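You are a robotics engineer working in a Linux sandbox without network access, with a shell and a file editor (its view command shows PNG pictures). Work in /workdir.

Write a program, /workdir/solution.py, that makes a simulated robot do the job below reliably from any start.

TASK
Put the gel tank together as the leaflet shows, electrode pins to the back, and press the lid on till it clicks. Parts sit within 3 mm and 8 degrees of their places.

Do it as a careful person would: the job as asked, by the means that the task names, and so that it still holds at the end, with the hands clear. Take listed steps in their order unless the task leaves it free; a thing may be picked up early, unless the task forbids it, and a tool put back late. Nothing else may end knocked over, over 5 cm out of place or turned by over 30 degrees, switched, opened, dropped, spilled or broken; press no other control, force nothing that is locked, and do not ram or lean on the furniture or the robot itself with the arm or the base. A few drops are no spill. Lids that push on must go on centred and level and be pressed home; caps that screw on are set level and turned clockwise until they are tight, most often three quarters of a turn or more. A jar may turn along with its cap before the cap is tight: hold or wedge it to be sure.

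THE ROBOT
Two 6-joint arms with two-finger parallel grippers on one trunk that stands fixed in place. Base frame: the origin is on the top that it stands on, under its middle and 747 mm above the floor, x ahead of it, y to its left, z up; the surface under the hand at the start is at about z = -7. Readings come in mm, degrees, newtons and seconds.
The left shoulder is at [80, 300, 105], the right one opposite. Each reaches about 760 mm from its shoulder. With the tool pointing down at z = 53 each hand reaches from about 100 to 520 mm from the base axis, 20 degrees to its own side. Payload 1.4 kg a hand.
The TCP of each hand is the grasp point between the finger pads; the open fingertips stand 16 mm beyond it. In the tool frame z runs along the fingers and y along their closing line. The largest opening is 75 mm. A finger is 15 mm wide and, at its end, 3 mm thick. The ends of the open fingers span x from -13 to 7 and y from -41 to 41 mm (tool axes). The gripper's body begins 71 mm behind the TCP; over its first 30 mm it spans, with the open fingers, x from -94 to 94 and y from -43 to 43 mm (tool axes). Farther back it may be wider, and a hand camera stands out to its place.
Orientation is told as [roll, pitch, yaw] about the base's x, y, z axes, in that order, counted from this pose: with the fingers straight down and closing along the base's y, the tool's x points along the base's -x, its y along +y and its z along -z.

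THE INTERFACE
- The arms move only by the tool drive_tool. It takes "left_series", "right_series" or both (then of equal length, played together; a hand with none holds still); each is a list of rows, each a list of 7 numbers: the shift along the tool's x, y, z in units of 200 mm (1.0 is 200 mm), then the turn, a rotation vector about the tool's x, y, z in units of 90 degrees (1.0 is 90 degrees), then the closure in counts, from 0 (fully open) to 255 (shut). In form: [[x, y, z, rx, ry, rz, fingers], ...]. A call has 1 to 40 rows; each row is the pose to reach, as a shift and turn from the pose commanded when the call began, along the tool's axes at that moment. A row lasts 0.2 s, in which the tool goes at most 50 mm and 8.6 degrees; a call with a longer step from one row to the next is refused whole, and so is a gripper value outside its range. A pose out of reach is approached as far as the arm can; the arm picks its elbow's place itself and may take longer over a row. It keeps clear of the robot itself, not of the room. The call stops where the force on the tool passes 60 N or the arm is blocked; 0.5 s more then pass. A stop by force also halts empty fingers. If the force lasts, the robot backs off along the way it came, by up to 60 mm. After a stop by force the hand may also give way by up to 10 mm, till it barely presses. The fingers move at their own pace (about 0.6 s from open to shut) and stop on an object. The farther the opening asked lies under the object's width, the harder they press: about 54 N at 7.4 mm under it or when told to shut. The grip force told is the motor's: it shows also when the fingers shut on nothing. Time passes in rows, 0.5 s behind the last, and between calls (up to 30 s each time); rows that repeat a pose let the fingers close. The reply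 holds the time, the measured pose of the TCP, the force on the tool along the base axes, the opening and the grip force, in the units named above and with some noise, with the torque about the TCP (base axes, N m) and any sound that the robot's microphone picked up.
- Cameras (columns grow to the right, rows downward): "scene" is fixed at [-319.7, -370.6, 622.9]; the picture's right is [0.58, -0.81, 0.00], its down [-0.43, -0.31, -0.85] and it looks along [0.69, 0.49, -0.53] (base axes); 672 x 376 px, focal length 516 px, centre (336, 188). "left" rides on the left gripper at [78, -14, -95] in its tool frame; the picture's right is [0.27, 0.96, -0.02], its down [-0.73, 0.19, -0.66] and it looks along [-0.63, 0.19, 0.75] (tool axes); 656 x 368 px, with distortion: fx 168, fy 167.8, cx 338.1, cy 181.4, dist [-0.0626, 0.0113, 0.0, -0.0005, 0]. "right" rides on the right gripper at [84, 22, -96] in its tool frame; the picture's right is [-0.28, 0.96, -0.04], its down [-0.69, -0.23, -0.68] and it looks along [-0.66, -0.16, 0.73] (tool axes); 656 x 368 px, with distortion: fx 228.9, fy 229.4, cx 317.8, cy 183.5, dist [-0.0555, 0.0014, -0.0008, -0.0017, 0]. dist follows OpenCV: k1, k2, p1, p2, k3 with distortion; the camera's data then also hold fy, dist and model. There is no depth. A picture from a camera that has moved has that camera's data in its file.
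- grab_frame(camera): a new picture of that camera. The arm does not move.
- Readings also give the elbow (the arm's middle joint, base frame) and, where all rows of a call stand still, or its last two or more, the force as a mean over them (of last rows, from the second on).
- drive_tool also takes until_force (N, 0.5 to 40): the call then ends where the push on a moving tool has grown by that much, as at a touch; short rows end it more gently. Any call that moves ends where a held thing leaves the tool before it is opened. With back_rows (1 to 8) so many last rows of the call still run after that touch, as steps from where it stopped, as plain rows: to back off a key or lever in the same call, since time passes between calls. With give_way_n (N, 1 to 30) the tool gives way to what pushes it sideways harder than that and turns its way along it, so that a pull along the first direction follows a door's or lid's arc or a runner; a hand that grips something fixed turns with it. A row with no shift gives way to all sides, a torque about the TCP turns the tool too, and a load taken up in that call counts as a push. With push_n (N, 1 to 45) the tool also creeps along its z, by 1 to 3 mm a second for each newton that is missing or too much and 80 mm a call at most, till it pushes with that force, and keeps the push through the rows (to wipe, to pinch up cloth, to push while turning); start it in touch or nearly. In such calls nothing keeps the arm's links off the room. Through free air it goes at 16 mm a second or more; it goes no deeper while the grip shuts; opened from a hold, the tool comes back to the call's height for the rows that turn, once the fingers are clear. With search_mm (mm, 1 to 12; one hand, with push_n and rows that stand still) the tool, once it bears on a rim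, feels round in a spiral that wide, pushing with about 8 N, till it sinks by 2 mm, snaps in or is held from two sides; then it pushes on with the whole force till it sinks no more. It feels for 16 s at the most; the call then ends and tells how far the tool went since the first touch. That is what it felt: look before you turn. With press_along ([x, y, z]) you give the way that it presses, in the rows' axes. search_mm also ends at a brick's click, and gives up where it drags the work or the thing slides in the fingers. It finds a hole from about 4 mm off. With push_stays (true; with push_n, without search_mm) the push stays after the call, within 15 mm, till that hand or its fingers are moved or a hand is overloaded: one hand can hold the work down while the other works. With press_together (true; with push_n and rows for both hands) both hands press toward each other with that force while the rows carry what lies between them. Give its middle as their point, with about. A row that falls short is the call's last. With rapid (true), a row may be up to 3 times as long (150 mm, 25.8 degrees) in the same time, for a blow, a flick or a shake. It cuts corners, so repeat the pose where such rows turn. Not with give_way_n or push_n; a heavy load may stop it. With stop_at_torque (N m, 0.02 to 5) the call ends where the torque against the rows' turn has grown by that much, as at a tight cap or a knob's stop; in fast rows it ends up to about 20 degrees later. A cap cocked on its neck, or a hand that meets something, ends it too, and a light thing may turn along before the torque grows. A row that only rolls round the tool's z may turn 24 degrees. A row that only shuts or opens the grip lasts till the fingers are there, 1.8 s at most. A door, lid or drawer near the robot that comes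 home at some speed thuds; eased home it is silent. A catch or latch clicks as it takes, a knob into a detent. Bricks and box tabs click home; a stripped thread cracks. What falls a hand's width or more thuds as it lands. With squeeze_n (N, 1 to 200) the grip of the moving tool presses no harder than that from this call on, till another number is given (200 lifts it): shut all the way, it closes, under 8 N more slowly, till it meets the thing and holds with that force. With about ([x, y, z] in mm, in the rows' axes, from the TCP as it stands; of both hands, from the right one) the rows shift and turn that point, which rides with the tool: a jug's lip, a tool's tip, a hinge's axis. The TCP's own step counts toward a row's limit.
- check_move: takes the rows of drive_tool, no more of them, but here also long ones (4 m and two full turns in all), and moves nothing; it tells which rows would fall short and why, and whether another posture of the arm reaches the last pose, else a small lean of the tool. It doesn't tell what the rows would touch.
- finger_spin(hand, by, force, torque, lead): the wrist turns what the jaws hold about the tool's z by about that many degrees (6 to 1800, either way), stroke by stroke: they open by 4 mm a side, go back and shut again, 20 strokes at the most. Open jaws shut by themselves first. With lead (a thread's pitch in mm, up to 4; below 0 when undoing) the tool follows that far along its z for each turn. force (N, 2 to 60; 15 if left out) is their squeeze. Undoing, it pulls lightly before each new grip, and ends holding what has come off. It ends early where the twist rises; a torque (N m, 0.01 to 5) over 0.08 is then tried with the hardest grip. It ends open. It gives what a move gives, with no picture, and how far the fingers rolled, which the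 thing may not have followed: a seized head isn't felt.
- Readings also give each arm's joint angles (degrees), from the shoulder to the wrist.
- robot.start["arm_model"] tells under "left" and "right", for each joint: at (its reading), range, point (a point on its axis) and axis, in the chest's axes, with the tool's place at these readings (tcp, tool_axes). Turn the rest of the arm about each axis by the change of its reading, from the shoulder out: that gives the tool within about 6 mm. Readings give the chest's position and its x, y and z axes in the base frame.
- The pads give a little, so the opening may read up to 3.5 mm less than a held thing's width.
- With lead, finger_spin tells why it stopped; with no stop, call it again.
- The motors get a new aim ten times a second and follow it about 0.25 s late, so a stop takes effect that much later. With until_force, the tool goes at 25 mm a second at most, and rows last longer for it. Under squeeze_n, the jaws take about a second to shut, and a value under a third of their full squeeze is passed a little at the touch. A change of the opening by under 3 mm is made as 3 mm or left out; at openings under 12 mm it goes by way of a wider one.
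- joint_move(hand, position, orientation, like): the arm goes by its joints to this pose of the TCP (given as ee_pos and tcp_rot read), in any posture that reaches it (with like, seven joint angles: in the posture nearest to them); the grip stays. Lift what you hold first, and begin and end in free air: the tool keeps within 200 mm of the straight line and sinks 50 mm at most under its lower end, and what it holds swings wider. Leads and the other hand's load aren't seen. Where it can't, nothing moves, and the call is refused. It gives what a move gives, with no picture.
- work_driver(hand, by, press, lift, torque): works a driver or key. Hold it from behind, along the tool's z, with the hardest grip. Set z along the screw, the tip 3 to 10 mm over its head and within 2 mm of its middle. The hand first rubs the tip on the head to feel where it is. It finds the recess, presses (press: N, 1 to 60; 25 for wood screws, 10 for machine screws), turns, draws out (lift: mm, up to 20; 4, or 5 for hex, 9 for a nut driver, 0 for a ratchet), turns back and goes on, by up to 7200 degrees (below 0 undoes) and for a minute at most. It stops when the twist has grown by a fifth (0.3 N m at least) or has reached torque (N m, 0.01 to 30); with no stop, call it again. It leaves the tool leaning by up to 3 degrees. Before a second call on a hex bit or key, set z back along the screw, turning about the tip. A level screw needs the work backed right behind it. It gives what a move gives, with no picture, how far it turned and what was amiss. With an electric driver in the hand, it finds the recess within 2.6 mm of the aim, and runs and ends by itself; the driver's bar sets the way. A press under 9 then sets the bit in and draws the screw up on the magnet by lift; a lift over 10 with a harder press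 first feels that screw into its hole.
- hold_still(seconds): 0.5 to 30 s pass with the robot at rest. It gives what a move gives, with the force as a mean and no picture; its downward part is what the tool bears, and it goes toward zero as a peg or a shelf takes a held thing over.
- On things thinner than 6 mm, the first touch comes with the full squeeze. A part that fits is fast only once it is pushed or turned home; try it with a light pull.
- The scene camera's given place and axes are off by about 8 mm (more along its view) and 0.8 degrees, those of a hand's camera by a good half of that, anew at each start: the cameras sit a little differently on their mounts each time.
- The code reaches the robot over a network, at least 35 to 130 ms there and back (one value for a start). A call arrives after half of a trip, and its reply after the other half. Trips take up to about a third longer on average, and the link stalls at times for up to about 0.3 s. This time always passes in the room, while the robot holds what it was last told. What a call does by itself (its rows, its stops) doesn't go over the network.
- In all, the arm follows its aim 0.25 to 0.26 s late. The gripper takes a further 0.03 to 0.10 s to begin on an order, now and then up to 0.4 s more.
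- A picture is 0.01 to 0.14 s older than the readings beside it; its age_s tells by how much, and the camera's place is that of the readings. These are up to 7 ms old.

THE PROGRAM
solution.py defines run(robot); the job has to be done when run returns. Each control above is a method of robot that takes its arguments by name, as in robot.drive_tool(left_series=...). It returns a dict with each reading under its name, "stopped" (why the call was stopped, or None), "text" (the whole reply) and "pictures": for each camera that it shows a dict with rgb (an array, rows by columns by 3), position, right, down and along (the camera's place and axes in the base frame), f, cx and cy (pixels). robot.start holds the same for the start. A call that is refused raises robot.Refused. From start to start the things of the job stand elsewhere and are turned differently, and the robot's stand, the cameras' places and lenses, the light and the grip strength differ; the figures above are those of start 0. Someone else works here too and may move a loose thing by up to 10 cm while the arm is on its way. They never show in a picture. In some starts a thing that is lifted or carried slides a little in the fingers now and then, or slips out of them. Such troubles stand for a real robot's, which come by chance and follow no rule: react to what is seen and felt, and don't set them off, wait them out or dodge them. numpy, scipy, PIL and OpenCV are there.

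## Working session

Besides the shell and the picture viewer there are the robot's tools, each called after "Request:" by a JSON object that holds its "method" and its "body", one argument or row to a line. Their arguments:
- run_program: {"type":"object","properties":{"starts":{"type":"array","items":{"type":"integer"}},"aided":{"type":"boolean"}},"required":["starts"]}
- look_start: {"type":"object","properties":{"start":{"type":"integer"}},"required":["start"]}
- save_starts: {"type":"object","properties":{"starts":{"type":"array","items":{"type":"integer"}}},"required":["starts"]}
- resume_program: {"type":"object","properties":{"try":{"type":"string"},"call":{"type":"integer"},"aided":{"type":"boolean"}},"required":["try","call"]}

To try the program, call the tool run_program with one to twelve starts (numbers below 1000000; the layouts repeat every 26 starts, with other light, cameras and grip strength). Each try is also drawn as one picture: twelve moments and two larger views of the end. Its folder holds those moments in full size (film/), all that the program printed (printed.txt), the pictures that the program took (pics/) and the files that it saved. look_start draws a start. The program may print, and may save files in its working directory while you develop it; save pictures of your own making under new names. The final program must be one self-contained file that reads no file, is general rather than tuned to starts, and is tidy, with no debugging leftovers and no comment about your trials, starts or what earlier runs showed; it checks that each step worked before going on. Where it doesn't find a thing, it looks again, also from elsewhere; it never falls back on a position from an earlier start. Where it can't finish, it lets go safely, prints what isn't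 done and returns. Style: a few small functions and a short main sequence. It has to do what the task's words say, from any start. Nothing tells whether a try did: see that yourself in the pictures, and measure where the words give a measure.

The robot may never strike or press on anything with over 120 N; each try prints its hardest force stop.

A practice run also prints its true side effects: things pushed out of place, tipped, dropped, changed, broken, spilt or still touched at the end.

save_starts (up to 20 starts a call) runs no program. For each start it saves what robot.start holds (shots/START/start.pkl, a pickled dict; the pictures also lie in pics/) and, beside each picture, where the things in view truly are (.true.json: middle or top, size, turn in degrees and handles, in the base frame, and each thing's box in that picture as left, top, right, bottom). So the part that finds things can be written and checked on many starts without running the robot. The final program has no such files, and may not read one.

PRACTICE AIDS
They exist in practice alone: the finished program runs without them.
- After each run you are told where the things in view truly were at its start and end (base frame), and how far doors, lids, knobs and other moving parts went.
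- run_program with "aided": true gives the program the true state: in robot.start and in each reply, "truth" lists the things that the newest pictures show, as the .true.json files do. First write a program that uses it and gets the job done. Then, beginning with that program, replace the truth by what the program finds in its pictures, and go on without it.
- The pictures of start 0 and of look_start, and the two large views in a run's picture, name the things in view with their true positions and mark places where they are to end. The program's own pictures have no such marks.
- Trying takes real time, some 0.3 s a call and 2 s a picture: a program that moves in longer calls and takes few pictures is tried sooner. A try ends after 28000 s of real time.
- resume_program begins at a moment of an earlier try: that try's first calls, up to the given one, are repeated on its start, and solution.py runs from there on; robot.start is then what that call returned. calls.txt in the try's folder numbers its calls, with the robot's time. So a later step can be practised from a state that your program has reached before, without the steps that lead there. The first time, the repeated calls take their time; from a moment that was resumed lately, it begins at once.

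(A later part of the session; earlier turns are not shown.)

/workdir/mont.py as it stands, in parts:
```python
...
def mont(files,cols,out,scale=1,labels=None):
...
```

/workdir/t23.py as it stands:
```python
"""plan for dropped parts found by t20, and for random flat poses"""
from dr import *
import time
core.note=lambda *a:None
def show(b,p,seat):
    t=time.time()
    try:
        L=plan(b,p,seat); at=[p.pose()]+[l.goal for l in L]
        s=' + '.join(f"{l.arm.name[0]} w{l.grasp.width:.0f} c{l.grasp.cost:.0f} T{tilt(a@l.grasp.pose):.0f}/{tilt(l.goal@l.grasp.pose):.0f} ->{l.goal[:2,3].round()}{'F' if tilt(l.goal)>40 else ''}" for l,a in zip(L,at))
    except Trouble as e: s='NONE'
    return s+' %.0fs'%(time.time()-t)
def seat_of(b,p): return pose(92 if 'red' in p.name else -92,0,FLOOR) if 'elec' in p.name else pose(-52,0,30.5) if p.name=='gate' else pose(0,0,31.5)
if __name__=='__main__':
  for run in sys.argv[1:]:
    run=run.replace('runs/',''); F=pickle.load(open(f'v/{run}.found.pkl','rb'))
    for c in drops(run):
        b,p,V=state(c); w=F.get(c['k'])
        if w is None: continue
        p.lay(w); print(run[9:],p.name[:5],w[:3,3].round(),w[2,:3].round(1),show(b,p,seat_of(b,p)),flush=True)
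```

View /workdir/runs/033_start138/film.png

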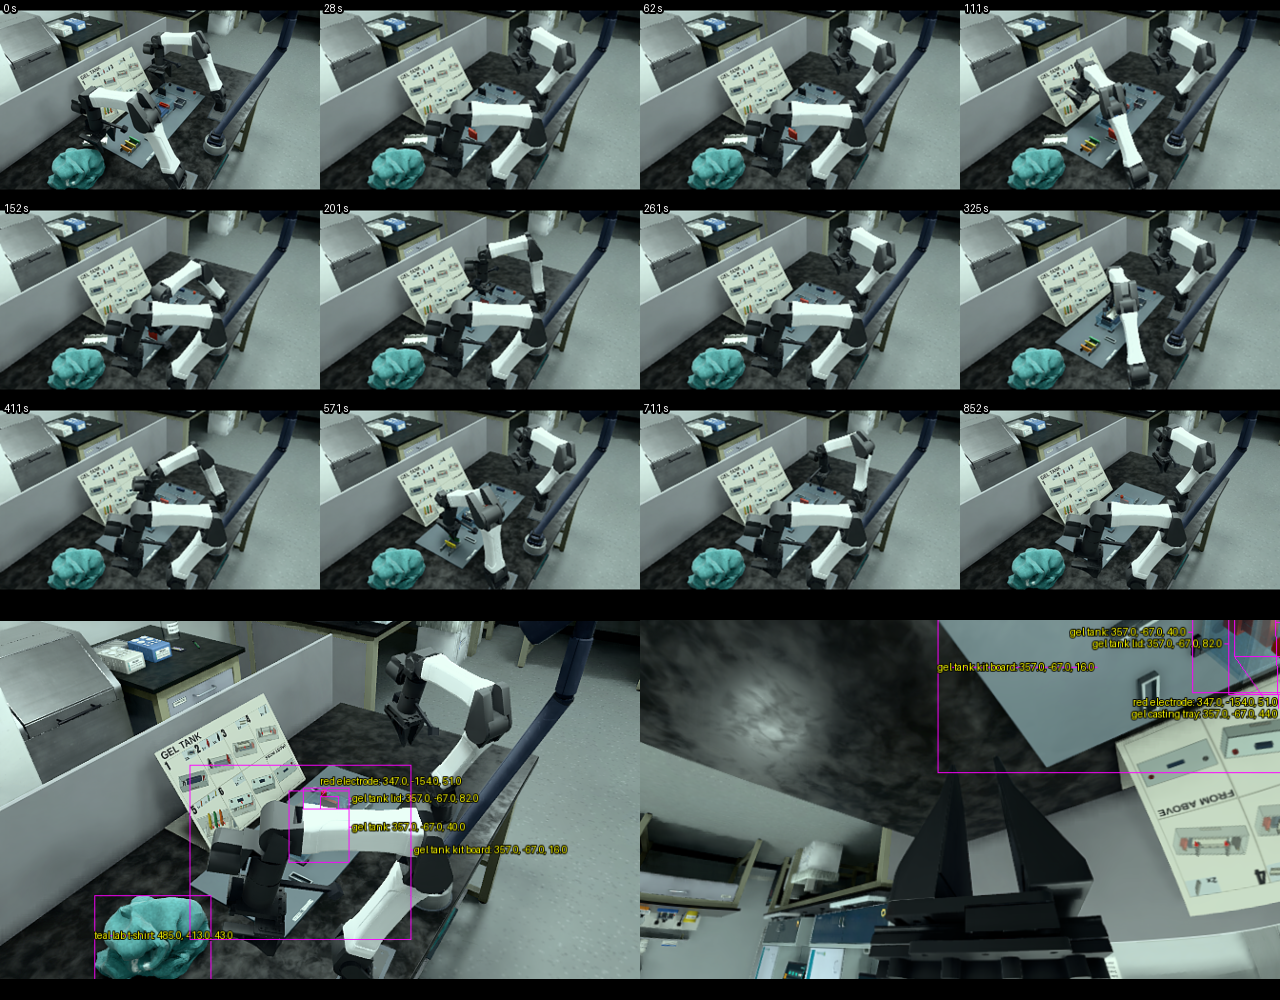

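Request:
{"method": "run_program", "body": {
  "starts": [142,143,144,145,146,147,148,149,150,151,152,155]
}}

```text
start 142: the program ran to its end; ended at 1001 s after 563 calls; force stops 0; side effects: none; picture: runs/034_start142/film.png
truly, at the start (base frame, mm): black electrode middle [426.0, -297.0, 43.0], turned 86.0 degrees; red electrode middle [283.0, 62.0, 43.0], turned 86.0 degrees; gel casting tray middle [504.0, 193.0, 18.0], turned -147.0 degrees; casting gate middle [284.0, -269.0, 26.0], turned 86.0 degrees; casting gate middle [281.0, -305.0, 26.0], turned 86.0 degrees; yellow gel comb middle [342.0, 119.0, 27.0], turned 86.0 degrees; green gel comb middle [344.0, 151.0, 27.0], turned 86.0 degrees; orange gel comb middle [347.0, 184.0, 27.0], turned 86.0 degrees; gel tank lid middle [321.0, -463.0, 20.0], turned 4.0 degrees; teal lab t-shirt middle [463.0, 367.0, 41.0], its own corners (two of the hem, then the upper outer ends) [[464.0, 273.0, 1.0], [445.0, 379.0, -1.0], [585.0, 278.0, 9.0], [398.0, 303.0, -2.0]], the middle of its top edge [503.0, 475.0, 1.0], 12% lying open; gel tank middle [355.0, -118.0, 39.0], turned -94.0 degrees; gel tank kit board middle [355.0, -118.0, 14.0], turned -94.0 degrees; gel tank leaflet middle [624.0, -138.0, 130.0], turned -94.0 degrees
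truly, at the end (base frame, mm): black electrode middle [361.0, -27.0, 51.0], turned -94.0 degrees; red electrode middle [349.0, -209.0, 51.0], turned -94.0 degrees; gel casting tray middle [355.0, -119.0, 44.0], turned 86.0 degrees; casting gate middle [359.0, -67.0, 52.0], turned 86.0 degrees; casting gate middle [351.0, -170.0, 52.0], turned 86.0 degrees; yellow gel comb middle [357.0, -93.0, 52.0], turned 85.0 degrees; green gel comb middle [355.0, -119.0, 52.0], turned 86.0 degrees; orange gel comb middle [353.0, -144.0, 52.0], turned 85.0 degrees; gel tank lid middle [355.0, -118.0, 83.0], turned -94.0 degrees; teal lab t-shirt middle [463.0, 367.0, 41.0], its own corners (two of the hem, then the upper outer ends) [[464.0, 273.0, 1.0], [445.0, 379.0, -1.0], [585.0, 278.0, 9.0], [398.0, 303.0, -2.0]], the middle of its top edge [503.0, 475.0, 1.0], 12% lying open; gel tank middle [355.0, -118.0, 39.0], turned -94.0 degrees; gel tank kit board middle [355.0, -118.0, 14.0], turned -94.0 degrees
The tank is together and the lid has clicked.

start 143: the program ran to its end; ended at 779 s after 439 calls; force stops 0; side effects: none; picture: runs/034_start143/film.png
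truly, at the start (base frame, mm): black electrode middle [439.0, -189.0, 43.0], turned 97.0 degrees; red electrode middle [259.0, 129.0, 43.0], turned 91.0 degrees; gel casting tray middle [412.0, 197.0, 19.0], turned 102.0 degrees; casting gate middle [289.0, -192.0, 27.0], turned 91.0 degrees; casting gate middle [289.0, -227.0, 27.0], turned 91.0 degrees; yellow gel comb middle [312.0, 189.0, 27.0], turned 91.0 degrees; green gel comb middle [311.0, 253.0, 27.0], turned -89.0 degrees; orange gel comb middle [311.0, 221.0, 27.0], turned -89.0 degrees; gel tank lid middle [386.0, -370.0, 22.0], turned -131.0 degrees; teal lab t-shirt middle [409.0, 454.0, 42.0], its own corners (two of the hem, then the upper outer ends) [[418.0, 360.0, 2.0], [390.0, 464.0, 0.0], [539.0, 375.0, 10.0], [350.0, 384.0, -1.0]], the middle of its top edge [439.0, 564.0, 3.0], 12% lying open; gel tank middle [344.0, -39.0, 39.0], turned -89.0 degrees; gel tank kit board middle [344.0, -39.0, 15.0], turned -89.0 degrees; gel tank leaflet middle [616.0, -57.0, 131.0], turned -91.0 degrees
truly, at the end (base frame, mm): black electrode middle [343.0, 50.0, 51.0], turned -89.0 degrees; red electrode middle [346.0, -128.0, 51.0], turned -90.0 degrees; gel casting tray middle [344.0, -39.0, 44.0], turned 91.0 degrees; casting gate middle [346.0, -89.0, 52.0], turned 91.0 degrees; casting gate middle [344.0, 11.0, 52.0], turned 91.0 degrees; yellow gel comb middle [344.0, -14.0, 52.0], turned 91.0 degrees; green gel comb middle [344.0, -39.0, 52.0], turned -89.0 degrees; orange gel comb middle [345.0, -64.0, 52.0], turned -89.0 degrees; gel tank lid middle [345.0, -39.0, 82.0], turned -89.0 degrees; teal lab t-shirt middle [409.0, 454.0, 42.0], its own corners (two of the hem, then the upper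 outer ends) [[418.0, 360.0, 2.0], [390.0, 464.0, 0.0], [539.0, 375.0, 10.0], [350.0, 384.0, -1.0]], the middle of its top edge [439.0, 564.0, 3.0], 12% lying open; gel tank middle [345.0, -39.0, 39.0], turned -89.0 degrees; gel tank kit board middle [345.0, -39.0, 15.0], turned -89.0 degrees
The tank is together and the lid has clicked.

start 144: the program ran to its end; ended at 912 s after 514 calls; force stops 0; side effects: none; picture: runs/034_start144/film.png
truly, at the start (base frame, mm): black electrode middle [272.0, 82.0, 44.0], turned 78.0 degrees; red electrode middle [415.0, -299.0, 44.0], turned 86.0 degrees; gel casting tray middle [418.0, 159.0, 19.0], turned 92.0 degrees; casting gate middle [272.0, -272.0, 27.0], turned 86.0 degrees; casting gate middle [270.0, -307.0, 27.0], turned 86.0 degrees; yellow gel comb middle [329.0, 115.0, 27.0], turned 86.0 degrees; green gel comb middle [331.0, 148.0, 27.0], turned 86.0 degrees; orange gel comb middle [334.0, 180.0, 27.0], turned 86.0 degrees; gel tank lid middle [364.0, -454.0, 22.0], turned 30.0 degrees; teal lab t-shirt middle [449.0, 365.0, 42.0], its own corners (two of the hem, then the upper outer ends) [[450.0, 271.0, 1.0], [431.0, 377.0, 0.0], [572.0, 276.0, 10.0], [385.0, 301.0, -1.0]], the middle of its top edge [488.0, 473.0, 2.0], 12% lying open; gel tank middle [343.0, -121.0, 40.0], turned -94.0 degrees; gel tank kit board middle [343.0, -121.0, 15.0], turned -94.0 degrees; gel tank leaflet middle [614.0, -133.0, 131.0], turned -92.0 degrees
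truly, at the end (base frame, mm): black electrode middle [349.0, -29.0, 52.0], turned -94.0 degrees; red electrode middle [336.0, -211.0, 52.0], turned -94.0 degrees; gel casting tray middle [343.0, -120.0, 45.0], turned 86.0 degrees; casting gate middle [347.0, -69.0, 53.0], turned 86.0 degrees; casting gate middle [340.0, -171.0, 53.0], turned 86.0 degrees; yellow gel comb middle [344.0, -94.0, 53.0], turned 87.0 degrees; green gel comb middle [343.0, -120.0, 53.0], turned 87.0 degrees; orange gel comb middle [341.0, -146.0, 53.0], turned 87.0 degrees; gel tank lid middle [343.0, -121.0, 84.0], turned -94.0 degrees; teal lab t-shirt middle [449.0, 365.0, 42.0], its own corners (two of the hem, then the upper outer ends) [[450.0, 271.0, 2.0], [431.0, 377.0, 0.0], [572.0, 276.0, 10.0], [385.0, 301.0, -1.0]], the middle of its top edge [488.0, 473.0, 2.0], 12% lying open; gel tank middle [343.0, -121.0, 40.0], turned -94.0 degrees; gel tank kit board middle [343.0, -121.0, 15.0], turned -94.0 degrees
The tank is together and the lid has clicked.

start 145: the program ran to its end; ended at 763 s after 447 calls; force stops 0; side effects: none; picture: runs/034_start145/film.png
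truly, at the start (base frame, mm): black electrode middle [254.0, 68.0, 35.0], turned 88.0 degrees; red electrode middle [409.0, -282.0, 35.0], turned 88.0 degrees; gel casting tray middle [423.0, 157.0, 11.0], turned -115.0 degrees; casting gate middle [267.0, -259.0, 19.0], turned 88.0 degrees; casting gate middle [266.0, -295.0, 19.0], turned 88.0 degrees; yellow gel comb middle [310.0, 126.0, 19.0], turned 88.0 degrees; green gel comb middle [313.0, 191.0, 19.0], turned 88.0 degrees; orange gel comb middle [311.0, 159.0, 19.0], turned 88.0 degrees; gel tank lid middle [361.0, -425.0, 14.0], turned -101.0 degrees; teal lab t-shirt middle [421.0, 382.0, 33.0], its own corners (two of the hem, then the upper outer ends) [[426.0, 288.0, -6.0], [403.0, 393.0, -8.0], [547.0, 297.0, 2.0], [359.0, 315.0, -9.0]], the middle of its top edge [457.0, 491.0, -5.0], 12% lying open; gel tank middle [332.0, -107.0, 32.0], turned -92.0 degrees; gel tank kit board middle [332.0, -107.0, 7.0], turned -92.0 degrees; gel tank leaflet middle [603.0, -120.0, 123.0], turned -91.0 degrees
truly, at the end (base frame, mm): black electrode middle [335.0, -17.0, 43.0], turned -92.0 degrees; red electrode middle [329.0, -198.0, 43.0], turned -92.0 degrees; gel casting tray middle [332.0, -107.0, 36.0], turned 88.0 degrees; casting gate middle [333.0, -56.0, 44.0], turned 88.0 degrees; casting gate middle [330.0, -158.0, 44.0], turned 88.0 degrees; yellow gel comb middle [332.0, -81.0, 45.0], turned 88.0 degrees; green gel comb middle [331.0, -106.0, 45.0], turned 88.0 degrees; orange gel comb middle [331.0, -132.0, 45.0], turned -92.0 degrees; gel tank lid middle [332.0, -107.0, 75.0], turned -92.0 degrees; teal lab t-shirt middle [421.0, 382.0, 34.0], its own corners (two of the hem, then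 the upper outer ends) [[426.0, 288.0, -6.0], [403.0, 393.0, -8.0], [547.0, 297.0, 2.0], [359.0, 315.0, -9.0]], the middle of its top edge [457.0, 491.0, -6.0], 12% lying open; gel tank middle [332.0, -107.0, 32.0], turned -92.0 degrees; gel tank kit board middle [332.0, -107.0, 7.0], turned -92.0 degrees
The tank is together and the lid has clicked.

start 146: the program ran to its end; ended at 754 s after 437 calls; force stops 0; side effects: none; picture: runs/034_start146/film.png
truly, at the start (base frame, mm): black electrode middle [283.0, 118.0, 35.0], turned -91.0 degrees; red electrode middle [432.0, -189.0, 35.0], turned -83.0 degrees; gel casting tray middle [494.0, 282.0, 9.0], turned 179.0 degrees; casting gate middle [299.0, -190.0, 19.0], turned 89.0 degrees; casting gate middle [293.0, -241.0, 15.0], turned 87.0 degrees; yellow gel comb middle [335.0, 174.0, 20.0], turned 89.0 degrees; green gel comb middle [336.0, 235.0, 20.0], turned 89.0 degrees; orange gel comb middle [336.0, 205.0, 20.0], turned 89.0 degrees; gel tank lid middle [361.0, -312.0, 15.0], turned 176.0 degrees; teal lab t-shirt middle [441.0, 445.0, 36.0], its own corners (two of the hem, then the upper outer ends) [[447.0, 351.0, -4.0], [422.0, 456.0, -6.0], [568.0, 361.0, 4.0], [380.0, 377.0, -7.0]], the middle of its top edge [475.0, 554.0, -3.0], 12% lying open; gel tank middle [358.0, -45.0, 31.0], turned -91.0 degrees; gel tank kit board middle [358.0, -45.0, 8.0], turned -91.0 degrees; gel tank leaflet middle [621.0, -44.0, 125.0], turned -92.0 degrees
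truly, at the end (base frame, mm): black electrode middle [360.0, 39.0, 42.0], turned -91.0 degrees; red electrode middle [356.0, -131.0, 42.0], turned -92.0 degrees; gel casting tray middle [358.0, -46.0, 36.0], turned 89.0 degrees; casting gate middle [358.0, -94.0, 43.0], turned 89.0 degrees; casting gate middle [359.0, 2.0, 43.0], turned 89.0 degrees; yellow gel comb middle [358.0, -22.0, 44.0], turned 90.0 degrees; green gel comb middle [358.0, -46.0, 44.0], turned 90.0 degrees; orange gel comb middle [358.0, -70.0, 44.0], turned 90.0 degrees; gel tank lid middle [358.0, -45.0, 72.0], turned -91.0 degrees; teal lab t-shirt middle [441.0, 445.0, 36.0], its own corners (two of the hem, then the upper outer ends) [[447.0, 351.0, -4.0], [422.0, 456.0, -6.0], [568.0, 361.0, 4.0], [380.0, 377.0, -7.0]], the middle of its top edge [475.0, 554.0, -3.0], 12% lying open; gel tank middle [358.0, -45.0, 31.0], turned -91.0 degrees; gel tank kit board middle [358.0, -45.0, 8.0], turned -91.0 degrees
The tank is together and the lid has clicked.

start 147: the program ran to its end; ended at 902 s after 522 calls; force stops 0; side effects: none; picture: runs/034_start147/film.png
truly, at the start (base frame, mm): black electrode middle [446.0, -165.0, 40.0], turned 91.0 degrees; red electrode middle [275.0, 184.0, 40.0], turned 106.0 degrees; gel casting tray middle [464.0, 283.0, 17.0], turned -30.0 degrees; casting gate middle [309.0, -149.0, 24.0], turned 91.0 degrees; casting gate middle [296.0, -209.0, 20.0], turned 86.0 degrees; yellow gel comb middle [334.0, 221.0, 25.0], turned 91.0 degrees; green gel comb middle [333.0, 283.0, 25.0], turned 91.0 degrees; orange gel comb middle [334.0, 252.0, 25.0], turned 91.0 degrees; gel tank lid middle [365.0, -297.0, 20.0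], turned -4.0 degrees; teal lab t-shirt middle [432.0, 491.0, 41.0], its own corners (two of the hem, then the upper outer ends) [[441.0, 398.0, 0.0], [413.0, 502.0, -2.0], [562.0, 412.0, 9.0], [373.0, 422.0, -2.0]], the middle of its top edge [463.0, 602.0, 1.0], 12% lying open; gel tank middle [364.0, -1.0, 36.0], turned -89.0 degrees; gel tank kit board middle [364.0, -1.0, 13.0], turned -89.0 degrees; gel tank leaflet middle [629.0, -59.0, 130.0], turned -89.0 degrees
truly, at the end (base frame, mm): black electrode middle [364.0, 85.0, 48.0], turned -89.0 degrees; red electrode middle [366.0, -88.0, 48.0], turned -90.0 degrees; gel casting tray middle [365.0, -2.0, 41.0], turned -90.0 degrees; casting gate middle [366.0, -50.0, 49.0], turned 90.0 degrees; casting gate middle [364.0, 47.0, 49.0], turned -90.0 degrees; yellow gel comb middle [364.0, 23.0, 49.0], turned 90.0 degrees; green gel comb middle [365.0, -1.0, 49.0], turned 90.0 degrees; orange gel comb middle [365.0, -26.0, 49.0], turned 90.0 degrees; gel tank lid middle [365.0, -1.0, 78.0], turned -89.0 degrees; teal lab t-shirt middle [432.0, 491.0, 41.0], its own corners (two of the hem, then the upper outer ends) [[441.0, 398.0, 0.0], [413.0, 502.0, -2.0], [562.0, 412.0, 9.0], [373.0, 422.0, -2.0]], the middle of its top edge [463.0, 602.0, 1.0], 12% lying open; gel tank middle [365.0, -1.0, 36.0], turned -89.0 degrees; gel tank kit board middle [364.0, -1.0, 13.0], turned -89.0 degrees
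The tank is together and the lid has clicked.

start 148: the program ran to its end; ended at 819 s after 457 calls; force stops 0; side effects: none; picture: runs/034_start148/film.png
truly, at the start (base frame, mm): black electrode middle [429.0, -232.0, 37.0], turned 84.0 degrees; red electrode middle [297.0, 131.0, 37.0], turned 84.0 degrees; gel casting tray middle [503.0, 260.0, 12.0], turned -98.0 degrees; casting gate middle [288.0, -199.0, 20.0], turned 84.0 degrees; casting gate middle [284.0, -235.0, 20.0], turned 84.0 degrees; yellow gel comb middle [358.0, 187.0, 21.0], turned 84.0 degrees; green gel comb middle [364.0, 252.0, 21.0], turned 84.0 degrees; orange gel comb middle [361.0, 219.0, 21.0], turned 84.0 degrees; gel tank lid middle [293.0, -357.0, 16.0], turned 157.0 degrees; teal lab t-shirt middle [486.0, 432.0, 35.0], its own corners (two of the hem, then the upper outer ends) [[484.0, 337.0, -5.0], [468.0, 444.0, -7.0], [606.0, 338.0, 3.0], [419.0, 369.0, -8.0]], the middle of its top edge [529.0, 538.0, -4.0], 12% lying open; gel tank middle [363.0, -50.0, 33.0], turned -96.0 degrees; gel tank kit board middle [363.0, -50.0, 8.0], turned -96.0 degrees; gel tank leaflet middle [626.0, -113.0, 124.0], turned -96.0 degrees
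truly, at the end (base frame, mm): black electrode middle [373.0, 41.0, 45.0], turned -96.0 degrees; red electrode middle [353.0, -141.0, 45.0], turned -96.0 degrees; gel casting tray middle [363.0, -51.0, 38.0], turned 84.0 degrees; casting gate middle [357.0, -102.0, 46.0], turned 84.0 degrees; casting gate middle [369.0, 0.0, 46.0], turned 84.0 degrees; yellow gel comb middle [365.0, -25.0, 47.0], turned 84.0 degrees; green gel comb middle [362.0, -51.0, 47.0], turned 84.0 degrees; orange gel comb middle [360.0, -77.0, 47.0], turned 84.0 degrees; gel tank lid middle [363.0, -50.0, 77.0], turned -96.0 degrees; teal lab t-shirt middle [486.0, 432.0, 35.0], its own corners (two of the hem, then the upper outer ends) [[484.0, 337.0, -5.0], [468.0, 444.0, -7.0], [606.0, 338.0, 3.0], [419.0, 369.0, -8.0]], the middle of its top edge [529.0, 538.0, -4.0], 12% lying open; gel tank middle [363.0, -50.0, 33.0], turned -96.0 degrees; gel tank kit board middle [363.0, -50.0, 8.0], turned -96.0 degrees
The tank is together and the lid has clicked.

start 149: the program ran to its end; ended at 839 s after 482 calls; force stops 0; side effects: none; picture: runs/034_start149/film.png
truly, at the start (base frame, mm): black electrode middle [258.0, 81.0, 41.0], turned 96.0 degrees; red electrode middle [446.0, -211.0, 41.0], turned 93.0 degrees; gel casting tray middle [455.0, 179.0, 18.0], turned 103.0 degrees; casting gate middle [312.0, -227.0, 26.0], turned 96.0 degrees; casting gate middle [315.0, -260.0, 26.0], turned 96.0 degrees; yellow gel comb middle [298.0, 206.0, 26.0], turned 96.0 degrees; green gel comb middle [304.0, 144.0, 26.0], turned 96.0 degrees; orange gel comb middle [301.0, 175.0, 26.0], turned -84.0 degrees; gel tank lid middle [444.0, -387.0, 19.0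], turned 9.0 degrees; teal lab t-shirt middle [378.0, 422.0, 42.0], its own corners (two of the hem, then the upper outer ends) [[395.0, 330.0, 2.0], [358.0, 431.0, 0.0], [514.0, 354.0, 10.0], [325.0, 348.0, -1.0]], the middle of its top edge [399.0, 535.0, 3.0], 12% lying open; gel tank middle [353.0, -74.0, 38.0], turned -84.0 degrees; gel tank kit board middle [353.0, -74.0, 14.0], turned -84.0 degrees; gel tank leaflet middle [631.0, -66.0, 131.0], turned -85.0 degrees
truly, at the end (base frame, mm): black electrode middle [345.0, 12.0, 49.0], turned -84.0 degrees; red electrode middle [361.0, -160.0, 49.0], turned -84.0 degrees; gel casting tray middle [353.0, -74.0, 42.0], turned 96.0 degrees; casting gate middle [359.0, -122.0, 50.0], turned 96.0 degrees; casting gate middle [348.0, -25.0, 50.0], turned 96.0 degrees; yellow gel comb middle [351.0, -50.0, 51.0], turned 97.0 degrees; green gel comb middle [354.0, -74.0, 51.0], turned 97.0 degrees; orange gel comb middle [356.0, -98.0, 51.0], turned -84.0 degrees; gel tank lid middle [353.0, -74.0, 80.0], turned -84.0 degrees; teal lab t-shirt middle [378.0, 422.0, 42.0], its own corners (two of the hem, then the upper outer ends) [[395.0, 330.0, 2.0], [358.0, 431.0, 0.0], [514.0, 354.0, 10.0], [325.0, 348.0, -1.0]], the middle of its top edge [399.0, 535.0, 3.0], 12% lying open; gel tank middle [353.0, -74.0, 38.0], turned -84.0 degrees; gel tank kit board middle [353.0, -74.0, 14.0], turned -84.0 degrees
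The tank is together and the lid has clicked.

start 150: the program ran to its end; ended at 839 s after 468 calls; force stops 0; side effects: none; picture: runs/034_start150/film.png
truly, at the start (base frame, mm): black electrode middle [430.0, -250.0, 38.0], turned 84.0 degrees; red electrode middle [298.0, 106.0, 38.0], turned 84.0 degrees; gel casting tray middle [538.0, 206.0, 14.0], turned -62.0 degrees; casting gate middle [291.0, -218.0, 22.0], turned 84.0 degrees; casting gate middle [287.0, -253.0, 22.0], turned 84.0 degrees; yellow gel comb middle [364.0, 225.0, 22.0], turned 84.0 degrees; green gel comb middle [358.0, 161.0, 22.0], turned 84.0 degrees; orange gel comb middle [361.0, 193.0, 22.0], turned 84.0 degrees; gel tank lid middle [343.0, -452.0, 14.0], turned 47.0 degrees; teal lab t-shirt middle [485.0, 411.0, 37.0], its own corners (two of the hem, then the upper outer ends) [[483.0, 317.0, -3.0], [467.0, 423.0, -5.0], [605.0, 318.0, 5.0], [418.0, 348.0, -6.0]], the middle of its top edge [527.0, 517.0, -2.0], 12% lying open; gel tank middle [364.0, -72.0, 34.0], turned -96.0 degrees; gel tank kit board middle [364.0, -72.0, 10.0], turned -96.0 degrees; gel tank leaflet middle [633.0, -93.0, 126.0], turned -94.0 degrees
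truly, at the end (base frame, mm): black electrode middle [373.0, 18.0, 46.0], turned -96.0 degrees; red electrode middle [355.0, -161.0, 46.0], turned -96.0 degrees; gel casting tray middle [365.0, -71.0, 39.0], turned -96.0 degrees; casting gate middle [360.0, -122.0, 47.0], turned 84.0 degrees; casting gate middle [370.0, -21.0, 47.0], turned 84.0 degrees; yellow gel comb middle [367.0, -46.0, 48.0], turned 84.0 degrees; green gel comb middle [365.0, -72.0, 48.0], turned 84.0 degrees; orange gel comb middle [362.0, -97.0, 48.0], turned 84.0 degrees; gel tank lid middle [364.0, -71.0, 78.0], turned -96.0 degrees; teal lab t-shirt middle [485.0, 411.0, 37.0], its own corners (two of the hem, then the upper outer ends) [[483.0, 317.0, -3.0], [467.0, 423.0, -5.0], [605.0, 318.0, 5.0], [418.0, 348.0, -6.0]], the middle of its top edge [527.0, 517.0, -2.0], 12% lying open; gel tank middle [364.0, -71.0, 34.0], turned -96.0 degrees; gel tank kit board middle [364.0, -71.0, 10.0], turned -96.0 degrees
The tank is together and the lid has clicked.

start 151: the program ran to its end; ended at 771 s after 438 calls; force stops 0; side effects: none; picture: runs/034_start151/film.png
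truly, at the start (base frame, mm): black electrode middle [252.0, 15.0, 38.0], turned 83.0 degrees; red electrode middle [389.0, -311.0, 38.0], turned 86.0 degrees; gel casting tray middle [462.0, 116.0, 14.0], turned -26.0 degrees; casting gate middle [251.0, -283.0, 21.0], turned 86.0 degrees; casting gate middle [248.0, -318.0, 21.0], turned 86.0 degrees; yellow gel comb middle [307.0, 93.0, 22.0], turned -94.0 degrees; green gel comb middle [312.0, 156.0, 22.0], turned -94.0 degrees; orange gel comb middle [309.0, 125.0, 22.0], turned 85.0 degrees; gel tank lid middle [309.0, -392.0, 17.0], turned -177.0 degrees; teal lab t-shirt middle [427.0, 349.0, 36.0], its own corners (two of the hem, then the upper outer ends) [[429.0, 254.0, -3.0], [409.0, 361.0, -5.0], [550.0, 259.0, 5.0], [363.0, 285.0, -6.0]], the middle of its top edge [467.0, 456.0, -2.0], 12% lying open; gel tank middle [319.0, -137.0, 34.0], turned -94.0 degrees; gel tank kit board middle [319.0, -137.0, 10.0], turned -94.0 degrees; gel tank leaflet middle [592.0, -166.0, 126.0], turned -95.0 degrees
truly, at the end (base frame, mm): black electrode middle [326.0, -48.0, 45.0], turned -94.0 degrees; red electrode middle [313.0, -225.0, 45.0], turned -94.0 degrees; gel casting tray middle [320.0, -136.0, 39.0], turned -94.0 degrees; casting gate middle [324.0, -86.0, 47.0], turned 86.0 degrees; casting gate middle [316.0, -186.0, 47.0], turned 86.0 degrees; yellow gel comb middle [322.0, -111.0, 47.0], turned -95.0 degrees; green gel comb middle [319.0, -136.0, 47.0], turned -94.0 degrees; orange gel comb middle [318.0, -161.0, 47.0], turned 85.0 degrees; gel tank lid middle [320.0, -136.0, 77.0], turned -94.0 degrees; teal lab t-shirt middle [427.0, 349.0, 36.0], its own corners (two of the hem, then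 the upper outer ends) [[429.0, 255.0, -3.0], [409.0, 361.0, -5.0], [550.0, 260.0, 5.0], [363.0, 285.0, -6.0]], the middle of its top edge [467.0, 456.0, -2.0], 12% lying open; gel tank middle [320.0, -136.0, 34.0], turned -94.0 degrees; gel tank kit board middle [319.0, -137.0, 10.0], turned -94.0 degrees
Trying again: the lid is not where it was.
The tank is together and the lid has clicked.

start 152: the program ran to its end; ended at 796 s after 450 calls; force stops 0; side effects: none; picture: runs/034_start152/film.png
truly, at the start (base frame, mm): black electrode middle [283.0, 167.0, 44.0], turned -90.0 degrees; red electrode middle [460.0, -157.0, 44.0], turned -91.0 degrees; gel casting tray middle [486.0, 241.0, 19.0], turned 169.0 degrees; casting gate middle [309.0, -161.0, 27.0], turned 90.0 degrees; casting gate middle [310.0, -196.0, 27.0], turned 90.0 degrees; yellow gel comb middle [337.0, 228.0, 28.0], turned 90.0 degrees; green gel comb middle [337.0, 294.0, 28.0], turned -90.0 degrees; orange gel comb middle [337.0, 261.0, 28.0], turned 90.0 degrees; gel tank lid middle [381.0, -261.0, 22.0], turned 6.0 degrees; teal lab t-shirt middle [438.0, 487.0, 42.0], its own corners (two of the hem, then the upper outer ends) [[447.0, 393.0, 2.0], [419.0, 497.0, 0.0], [567.0, 407.0, 10.0], [379.0, 418.0, -1.0]], the middle of its top edge [470.0, 597.0, 3.0], 12% lying open; gel tank middle [368.0, -5.0, 40.0], turned -90.0 degrees; gel tank kit board middle [368.0, -5.0, 15.0], turned -90.0 degrees; gel tank leaflet middle [637.0, -17.0, 131.0], turned -90.0 degrees
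truly, at the end (base frame, mm): black electrode middle [369.0, 86.0, 52.0], turned -90.0 degrees; red electrode middle [369.0, -96.0, 52.0], turned -90.0 degrees; gel casting tray middle [369.0, -5.0, 45.0], turned 90.0 degrees; casting gate middle [369.0, 47.0, 53.0], turned 90.0 degrees; casting gate middle [369.0, -56.0, 53.0], turned 90.0 degrees; yellow gel comb middle [369.0, 21.0, 53.0], turned 91.0 degrees; green gel comb middle [369.0, -5.0, 53.0], turned -89.0 degrees; orange gel comb middle [369.0, -30.0, 53.0], turned 91.0 degrees; gel tank lid middle [369.0, -5.0, 84.0], turned -90.0 degrees; teal lab t-shirt middle [438.0, 487.0, 42.0], its own corners (two of the hem, then the upper outer ends) [[447.0, 393.0, 2.0], [419.0, 497.0, 0.0], [567.0, 407.0, 10.0], [379.0, 418.0, -1.0]], the middle of its top edge [470.0, 597.0, 3.0], 12% lying open
The tank is together and the lid has clicked.

start 155: the program ran to its end; ended at 1184 s after 455 calls; force stops 0; side effects: none; picture: runs/034_start155/film.png
truly, at the start (base frame, mm): black electrode middle [458.0, -162.0, 37.0], turned 95.0 degrees; red electrode middle [289.0, 155.0, 37.0], turned 87.0 degrees; gel casting tray middle [451.0, 302.0, 13.0], turned 116.0 degrees; casting gate middle [305.0, -112.0, 17.0], turned 78.0 degrees; casting gate middle [325.0, -164.0, 21.0], turned 92.0 degrees; yellow gel comb middle [335.0, 277.0, 22.0], turned 92.0 degrees; green gel comb middle [333.0, 308.0, 22.0], turned 92.0 degrees; orange gel comb middle [336.0, 245.0, 22.0], turned 92.0 degrees; gel tank lid middle [372.0, -264.0, 17.0], turned -178.0 degrees; teal lab t-shirt middle [425.0, 516.0, 37.0], its own corners (two of the hem, then the upper outer ends) [[437.0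, 423.0, -3.0], [406.0, 526.0, -5.0], [557.0, 442.0, 5.0], [369.0, 445.0, -6.0]], the middle of its top edge [452.0, 628.0, -2.0], 12% lying open; gel tank middle [374.0, 22.0, 33.0], turned -88.0 degrees; gel tank kit board middle [374.0, 22.0, 9.0], turned -88.0 degrees; gel tank leaflet middle [644.0, 34.0, 126.0], turned -88.0 degrees
truly, at the end (base frame, mm): black electrode middle [370.0, 109.0, 45.0], turned -88.0 degrees; red electrode middle [378.0, -65.0, 45.0], turned -87.0 degrees; gel casting tray middle [374.0, 22.0, 38.0], turned 92.0 degrees; casting gate middle [252.0, 88.0, 4.0], turned 57.0 degrees; casting gate middle [325.0, -164.0, 21.0], turned 92.0 degrees; yellow gel comb middle [335.0, 277.0, 22.0], turned 92.0 degrees; green gel comb middle [333.0, 308.0, 22.0], turned 92.0 degrees; orange gel comb middle [336.0, 245.0, 22.0], turned 92.0 degrees; gel tank lid middle [372.0, -264.0, 17.0], turned -178.0 degrees; teal lab t-shirt middle [425.0, 516.0, 37.0], its own corners (two of the hem, then the upper outer ends) [[437.0, 423.0, -3.0], [406.0, 526.0, -5.0], [557.0, 442.0, 5.0], [369.0, 445.0, -6.0]], the middle of its top edge [452.0, 628.0, -2.0], 12% lying open; gel tank middle [374.0, 22.0, 33.0], turned -88.0 degrees; gel tank kit board middle [374.0, 22.0, 9.0], turned -88.0 degrees
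Trying again: the gate is not where it was.
Trying again: no grip brings the gate to its place.
Trying again: no grip brings the gate to its place.
Trying again: no grip brings the gate to its place.
Trying again: no grip brings the gate to its place.
Trying again: no grip brings the gate to its place.
Trying again: no grip brings the gate to its place.
Trying again: no grip brings the gate to its place.
Trying again: no grip brings the gate to its place.
Trying again: no grip brings the gate to its place.
Trying again: no grip brings the gate to its place.
Trying again: no grip brings the gate to its place.
Trying again: no grip brings the gate to its place.
Trying again: no grip brings the gate to its place.
Stopped: the gate is not in its place. Not done: gate, gate, comb, comb, comb, lid, pressing the lid on.
```

```bash
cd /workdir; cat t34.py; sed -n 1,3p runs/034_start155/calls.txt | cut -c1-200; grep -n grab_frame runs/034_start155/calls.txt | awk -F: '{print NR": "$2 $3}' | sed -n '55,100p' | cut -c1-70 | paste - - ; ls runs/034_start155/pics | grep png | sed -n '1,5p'
```

```text
from t2 import *
from t23 import show
for s in map(int,sys.argv[1:]):
  for err in range(5):
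    b,K=fake(s,err); out=[]
    if err%2: b.gates.reverse()
    for k,(p,seat) in enumerate(steps(b)):
        if k in (3,4) and p.anchor is not None: out.append(f'{p.pose()[:2,3].round()} '+show(b,p,seat))
        p.lay(seat)
    print(s,' || '.join(out),flush=True)
1 1.0 s drive_tool
2 2.0 s drive_tool
3 3.5 s drive_tool
55: 142 288.4 s grab_frame	56: 146 294.8 s grab_frame
57: 149 298.9 s grab_frame	58: 151 300.6 s grab_frame
59: 154 303.8 s grab_frame	60: 156 308.6 s grab_frame
61: 158 310.6 s grab_frame	62: 160 314.2 s grab_frame
63: 162 317.6 s grab_frame	64: 172 332.3 s grab_frame
65: 174 334.6 s grab_frame	66: 176 337.6 s grab_frame
67: 178 340.7 s grab_frame	68: 181 353.4 s grab_frame
69: 185 360.0 s grab_frame	70: 188 364.1 s grab_frame
71: 190 365.9 s grab_frame	72: 193 368.9 s grab_frame
73: 195 375.2 s grab_frame	74: 197 376.9 s grab_frame
75: 199 380.4 s grab_frame	76: 201 383.9 s grab_frame
77: 211 398.4 s grab_frame	78: 213 402.4 s grab_frame
79: 215 405.5 s grab_frame	80: 217 408.5 s grab_frame
81: 219 414.2 s grab_frame	82: 223 420.7 s grab_frame
83: 226 424.7 s grab_frame	84: 228 426.5 s grab_frame
85: 231 429.5 s grab_frame	86: 233 433.6 s grab_frame
87: 235 435.6 s grab_frame	88: 237 439.0 s grab_frame
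89: 239 442.4 s grab_frame	90: 247 453.3 s grab_frame
91: 249 455.4 s grab_frame	92: 251 458.5 s grab_frame
93: 253 461.4 s grab_frame	94: 255 467.4 s grab_frame
95: 259 474.5 s grab_frame	96: 262 478.7 s grab_frame
97: 264 480.5 s grab_frame	98: 267 483.5 s grab_frame
99: 269 490.2 s grab_frame	100: 271 492.1 s grab_frame
000_left.png
000_right.png
000_scene.png
004_left.png
007_left.png
```

```bash
cd /workdir && timeout 500 python3 t34.py 8 11 16 17 25 2>&1 | cut -c1-260; cat mont.py | head -20
```

```text
8 [138. -65.] r w6 c4 T20/20 ->[-52.   0.] 11s || [194. -59.] r w6 c0 T5/5 ->[52.  0.] 2s
8 [194. -59.] r w6 c0 T5/5 ->[-52.   0.] 1s || [138. -65.] r w6 c4 T20/20 ->[52.  0.] 14s
8 [138. -65.] r w6 c4 T20/20 ->[-52.   0.] 11s || [194. -59.] r w6 c0 T5/5 ->[52.  0.] 2s
8 [194. -59.] r w6 c0 T10/10 ->[-52.   0.] 2s || [138. -65.] r w6 c4 T20/20 ->[52.  0.] 13s
8 [138. -65.] r w6 c4 T20/20 ->[-52.   0.] 11s || [194. -59.] r w6 c0 T5/5 ->[52.  0.] 1s
11 [137. -48.] r w6 c5 T30/30 ->[-52.   0.] 22s || [193. -61.] r w6 c0 T5/5 ->[52.  0.] 2s
11 [193. -61.] r w6 c0 T10/10 ->[-52.   0.] 2s || [137. -48.] r w6 c5 T30/30 ->[52.  0.] 25s
11 [137. -48.] r w6 c5 T30/30 ->[-52.   0.] 22s || [193. -61.] r w6 c0 T0/0 ->[52.  0.] 2s
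11 [193. -61.] r w6 c0 T10/10 ->[-52.   0.] 1s || [137. -48.] r w6 c5 T30/30 ->[52.  0.] 23s
11 [137. -48.] r w6 c5 T30/30 ->[-52.   0.] 23s || [193. -61.] r w6 c0 T0/0 ->[52.  0.] 2s
16 [158. -61.] r w6 c0 T10/10 ->[-52.   0.] 1s || [213. -66.] r w6 c0 T5/5 ->[52.  0.] 1s
16 [213. -66.] r w6 c0 T5/5 ->[-52.   0.] 2s || [158. -61.] r w6 c0 T0/0 ->[52.  0.] 2s
16 [158. -61.] r w6 c0 T5/5 ->[-52.   0.] 1s || [213. -66.] r w6 c0 T5/5 ->[52.  0.] 1s
16 [213. -66.] r w6 c0 T5/5 ->[-52.   0.] 1s || [158. -61.] r w6 c0 T5/5 ->[52.  0.] 1s
16 [158. -61.] r w6 c0 T10/10 ->[-52.   0.] 1s || [213. -66.] r w6 c0 T5/5 ->[52.  0.] 1s
17 [156. -61.] r w6 c0 T15/15 ->[-52.   0.] 1s || [220. -76.] r w64 c2 T0/0 ->[52.  0.] 8s
17 [220. -76.] r w64 c2 T10/10 ->[-52.   0.] 8s || [156. -61.] r w6 c0 T5/5 ->[52.  0.] 2s
17 [156. -61.] r w6 c0 T15/15 ->[-52.   0.] 1s || [220. -76.] r w64 c2 T0/0 ->[52.  0.] 8s
17 [220. -76.] r w6 c4 T15/15 ->[-52.   0.] 13s || [156. -61.] r w6 c0 T5/5 ->[52.  0.] 2s
17 [156. -61.] r w6 c0 T15/15 ->[-52.   0.] 2s || [220. -76.] r w64 c2 T5/5 ->[52.  0.] 9s
25 [138. -78.] l w6 c1 T15/15 ->[-52.   0.] 3s || [194. -58.] r w6 c0 T5/5 ->[52.  0.] 2s
25 [194. -58.] r w6 c0 T20/20 ->[-52.   0.] 2s || [138. -78.] r w6 c1 T10/10 ->[52.  0.] 3s
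25 [138. -78.] l w6 c1 T15/15 ->[-52.   0.] 3s || [194. -58.] r w6 c0 T10/10 ->[52.  0.] 2s
25 [194. -58.] r w6 c0 T15/15 ->[-52.   0.] 2s || [138. -78.] r w6 c1 T5/5 ->[52.  0.] 3s
25 [138. -78.] l w6 c1 T15/15 ->[-52.   0.] 3s || [194. -58.] r w6 c0 T10/10 ->[52.  0.] 2s
import sys,cv2,numpy as np
def mont(files,cols,out,scale=1,labels=None):
    ims=[]
    for i,f in enumerate(files):
        im=cv2.imread(f) if isinstance(f,str) else f.copy()
        if scale!=1: im=cv2.resize(im,None,fx=scale,fy=scale,interpolation=cv2.INTER_CUBIC)
        lab=labels[i] if labels else (f[-28:] if isinstance(f,str) else '')
        cv2.putText(im,str(lab),(3,14),0,0.5,(0,255,255),1)
        ims.append(im)
    h=max(i.shape[0] for i in ims);w=max(i.shape[1] for i in ims)
    rows=(len(ims)+cols-1)//cols
    M=np.zeros((rows*h,cols*w,3),np.uint8)
    for k,i in enumerate(ims): M[k//cols*h:k//cols*h+i.shape[0],k%cols*w:k%cols*w+i.shape[1]]=i
    cv2.imwrite(out,M)
if __name__=='__main__':
    mont(sys.argv[4:],int(sys.argv[2]),sys.argv[1],float(sys.argv[3]))
```

```bash
cd /workdir && python3 - <<'E'
from mont import mont
import glob
fs=sorted(glob.glob('runs/034_start155/pics/*.png'),key=lambda f:int(f.split('/')[-1].split('_')[0]))
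n=lambda f:int(f.split('/')[-1].split('_')[0])
print([f.split('/')[-1][:-4] for f in fs if 215<=n(f)<=310])
sel=[f for f in fs if 219<=n(f)<=300][:24]
mont(sel,4,'v/o.png',0.6,[f.split('/')[-1] for f in sel])
E
```

```text
['215_left', '218_left', '220_left', '223_left', '226_left', '228_left', '230_left', '232_left', '243_left', '245_left', '247_left', '249_left', '251_left', '256_left', '259_left', '261_left', '264_left', '266_left', '268_left', '270_left', '273_left', '281_left', '283_left', '285_left', '287_left', '290_left', '294_left', '297_left', '299_left', '302_left', '304_left', '307_left', '309_left']
```

View /workdir/v/o.png

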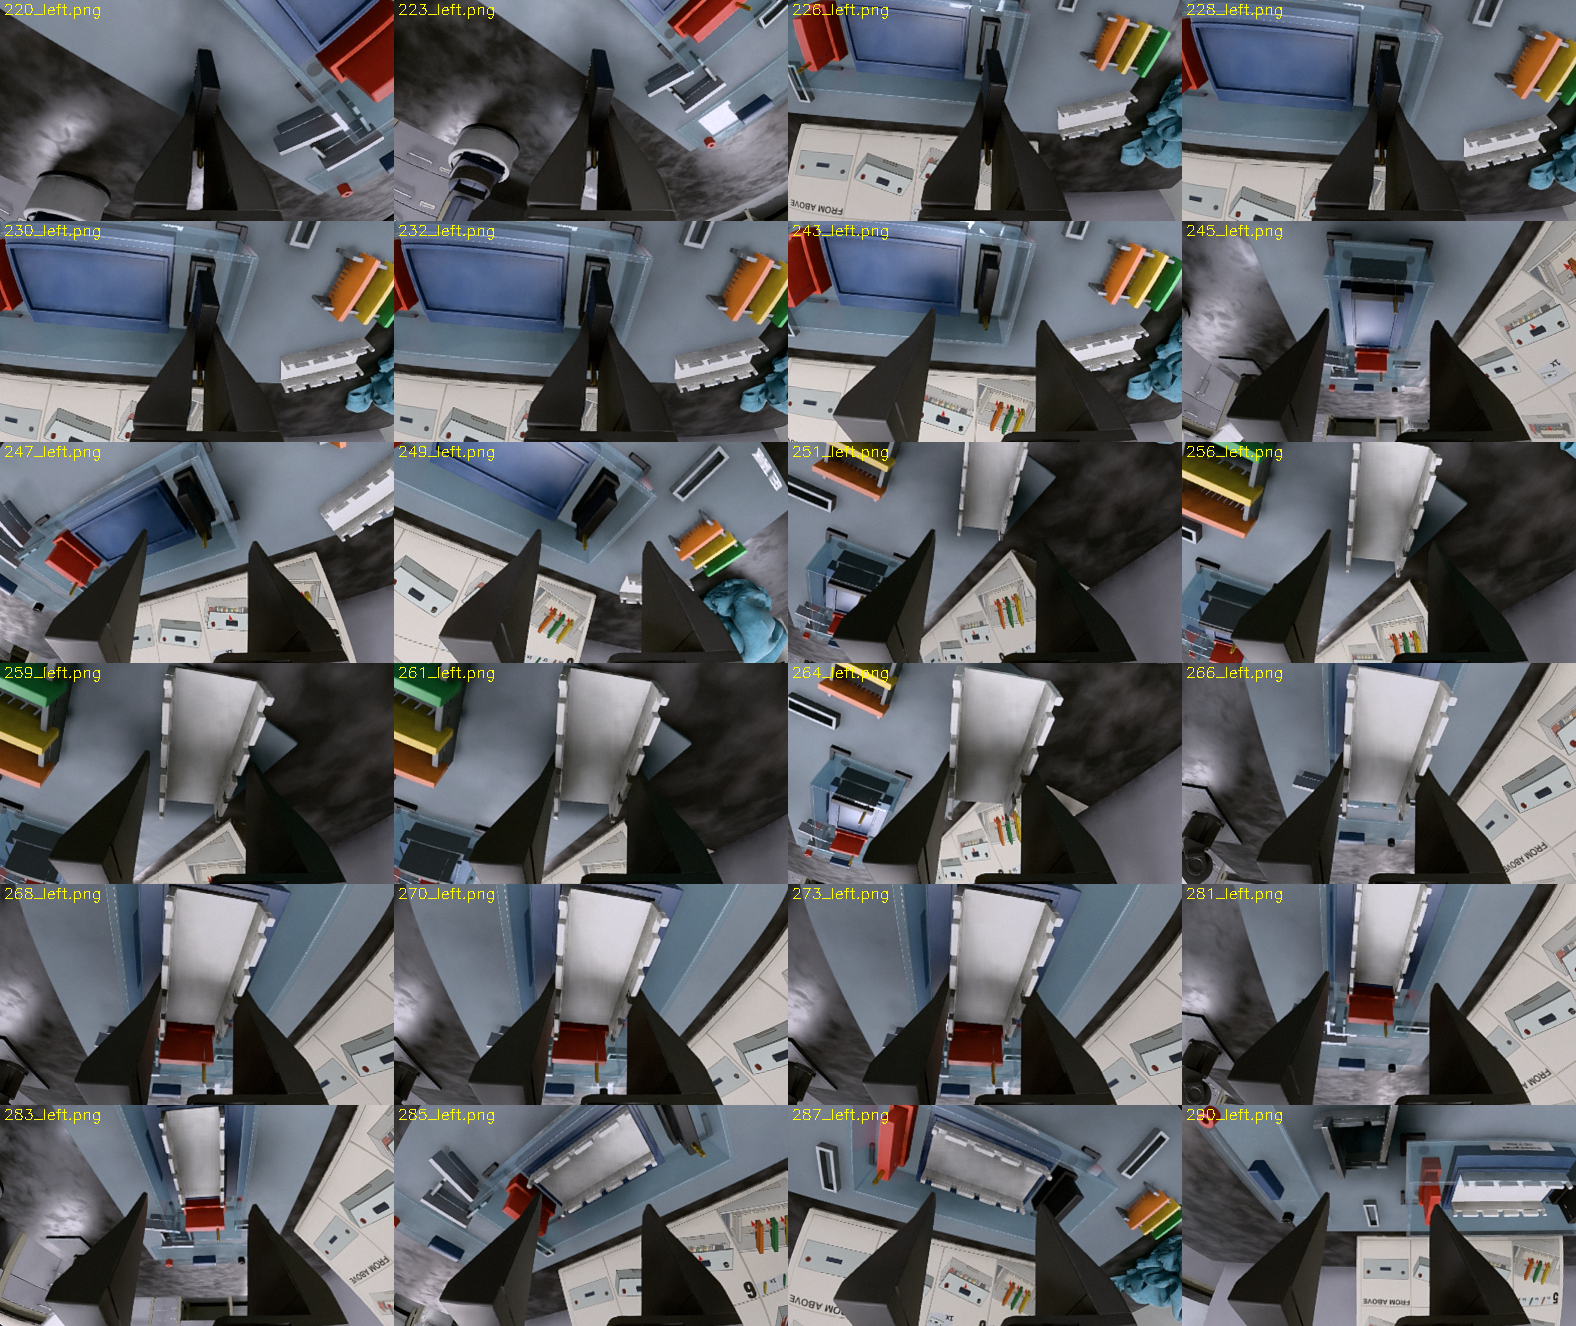

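```bash
cd /workdir && python3 - <<'E'
from mont import mont
import glob
fs=sorted(glob.glob('runs/034_start155/pics/*.png'),key=lambda f:int(f.split('/')[-1].split('_')[0]))
n=lambda f:int(f.split('/')[-1].split('_')[0])
sel=[f for f in fs if 294<=n(f)][:12]
mont(sel,3,'v/o.png',0.75,[f.split('/')[-1] for f in sel])
calls=[l.split()[0] for l in open('runs/034_start155/calls.txt') if 'grab' in l]
g=[f for f in fs if n(f)>0]
print([(n(f),calls[g.index(f)]) for f in sel])
E
```

```text
[(294, '259'), (297, '262'), (299, '264'), (302, '267'), (304, '269'), (307, '271'), (309, '273'), (311, '275'), (321, '285'), (322, '286'), (331, '294'), (333, '296')]
```

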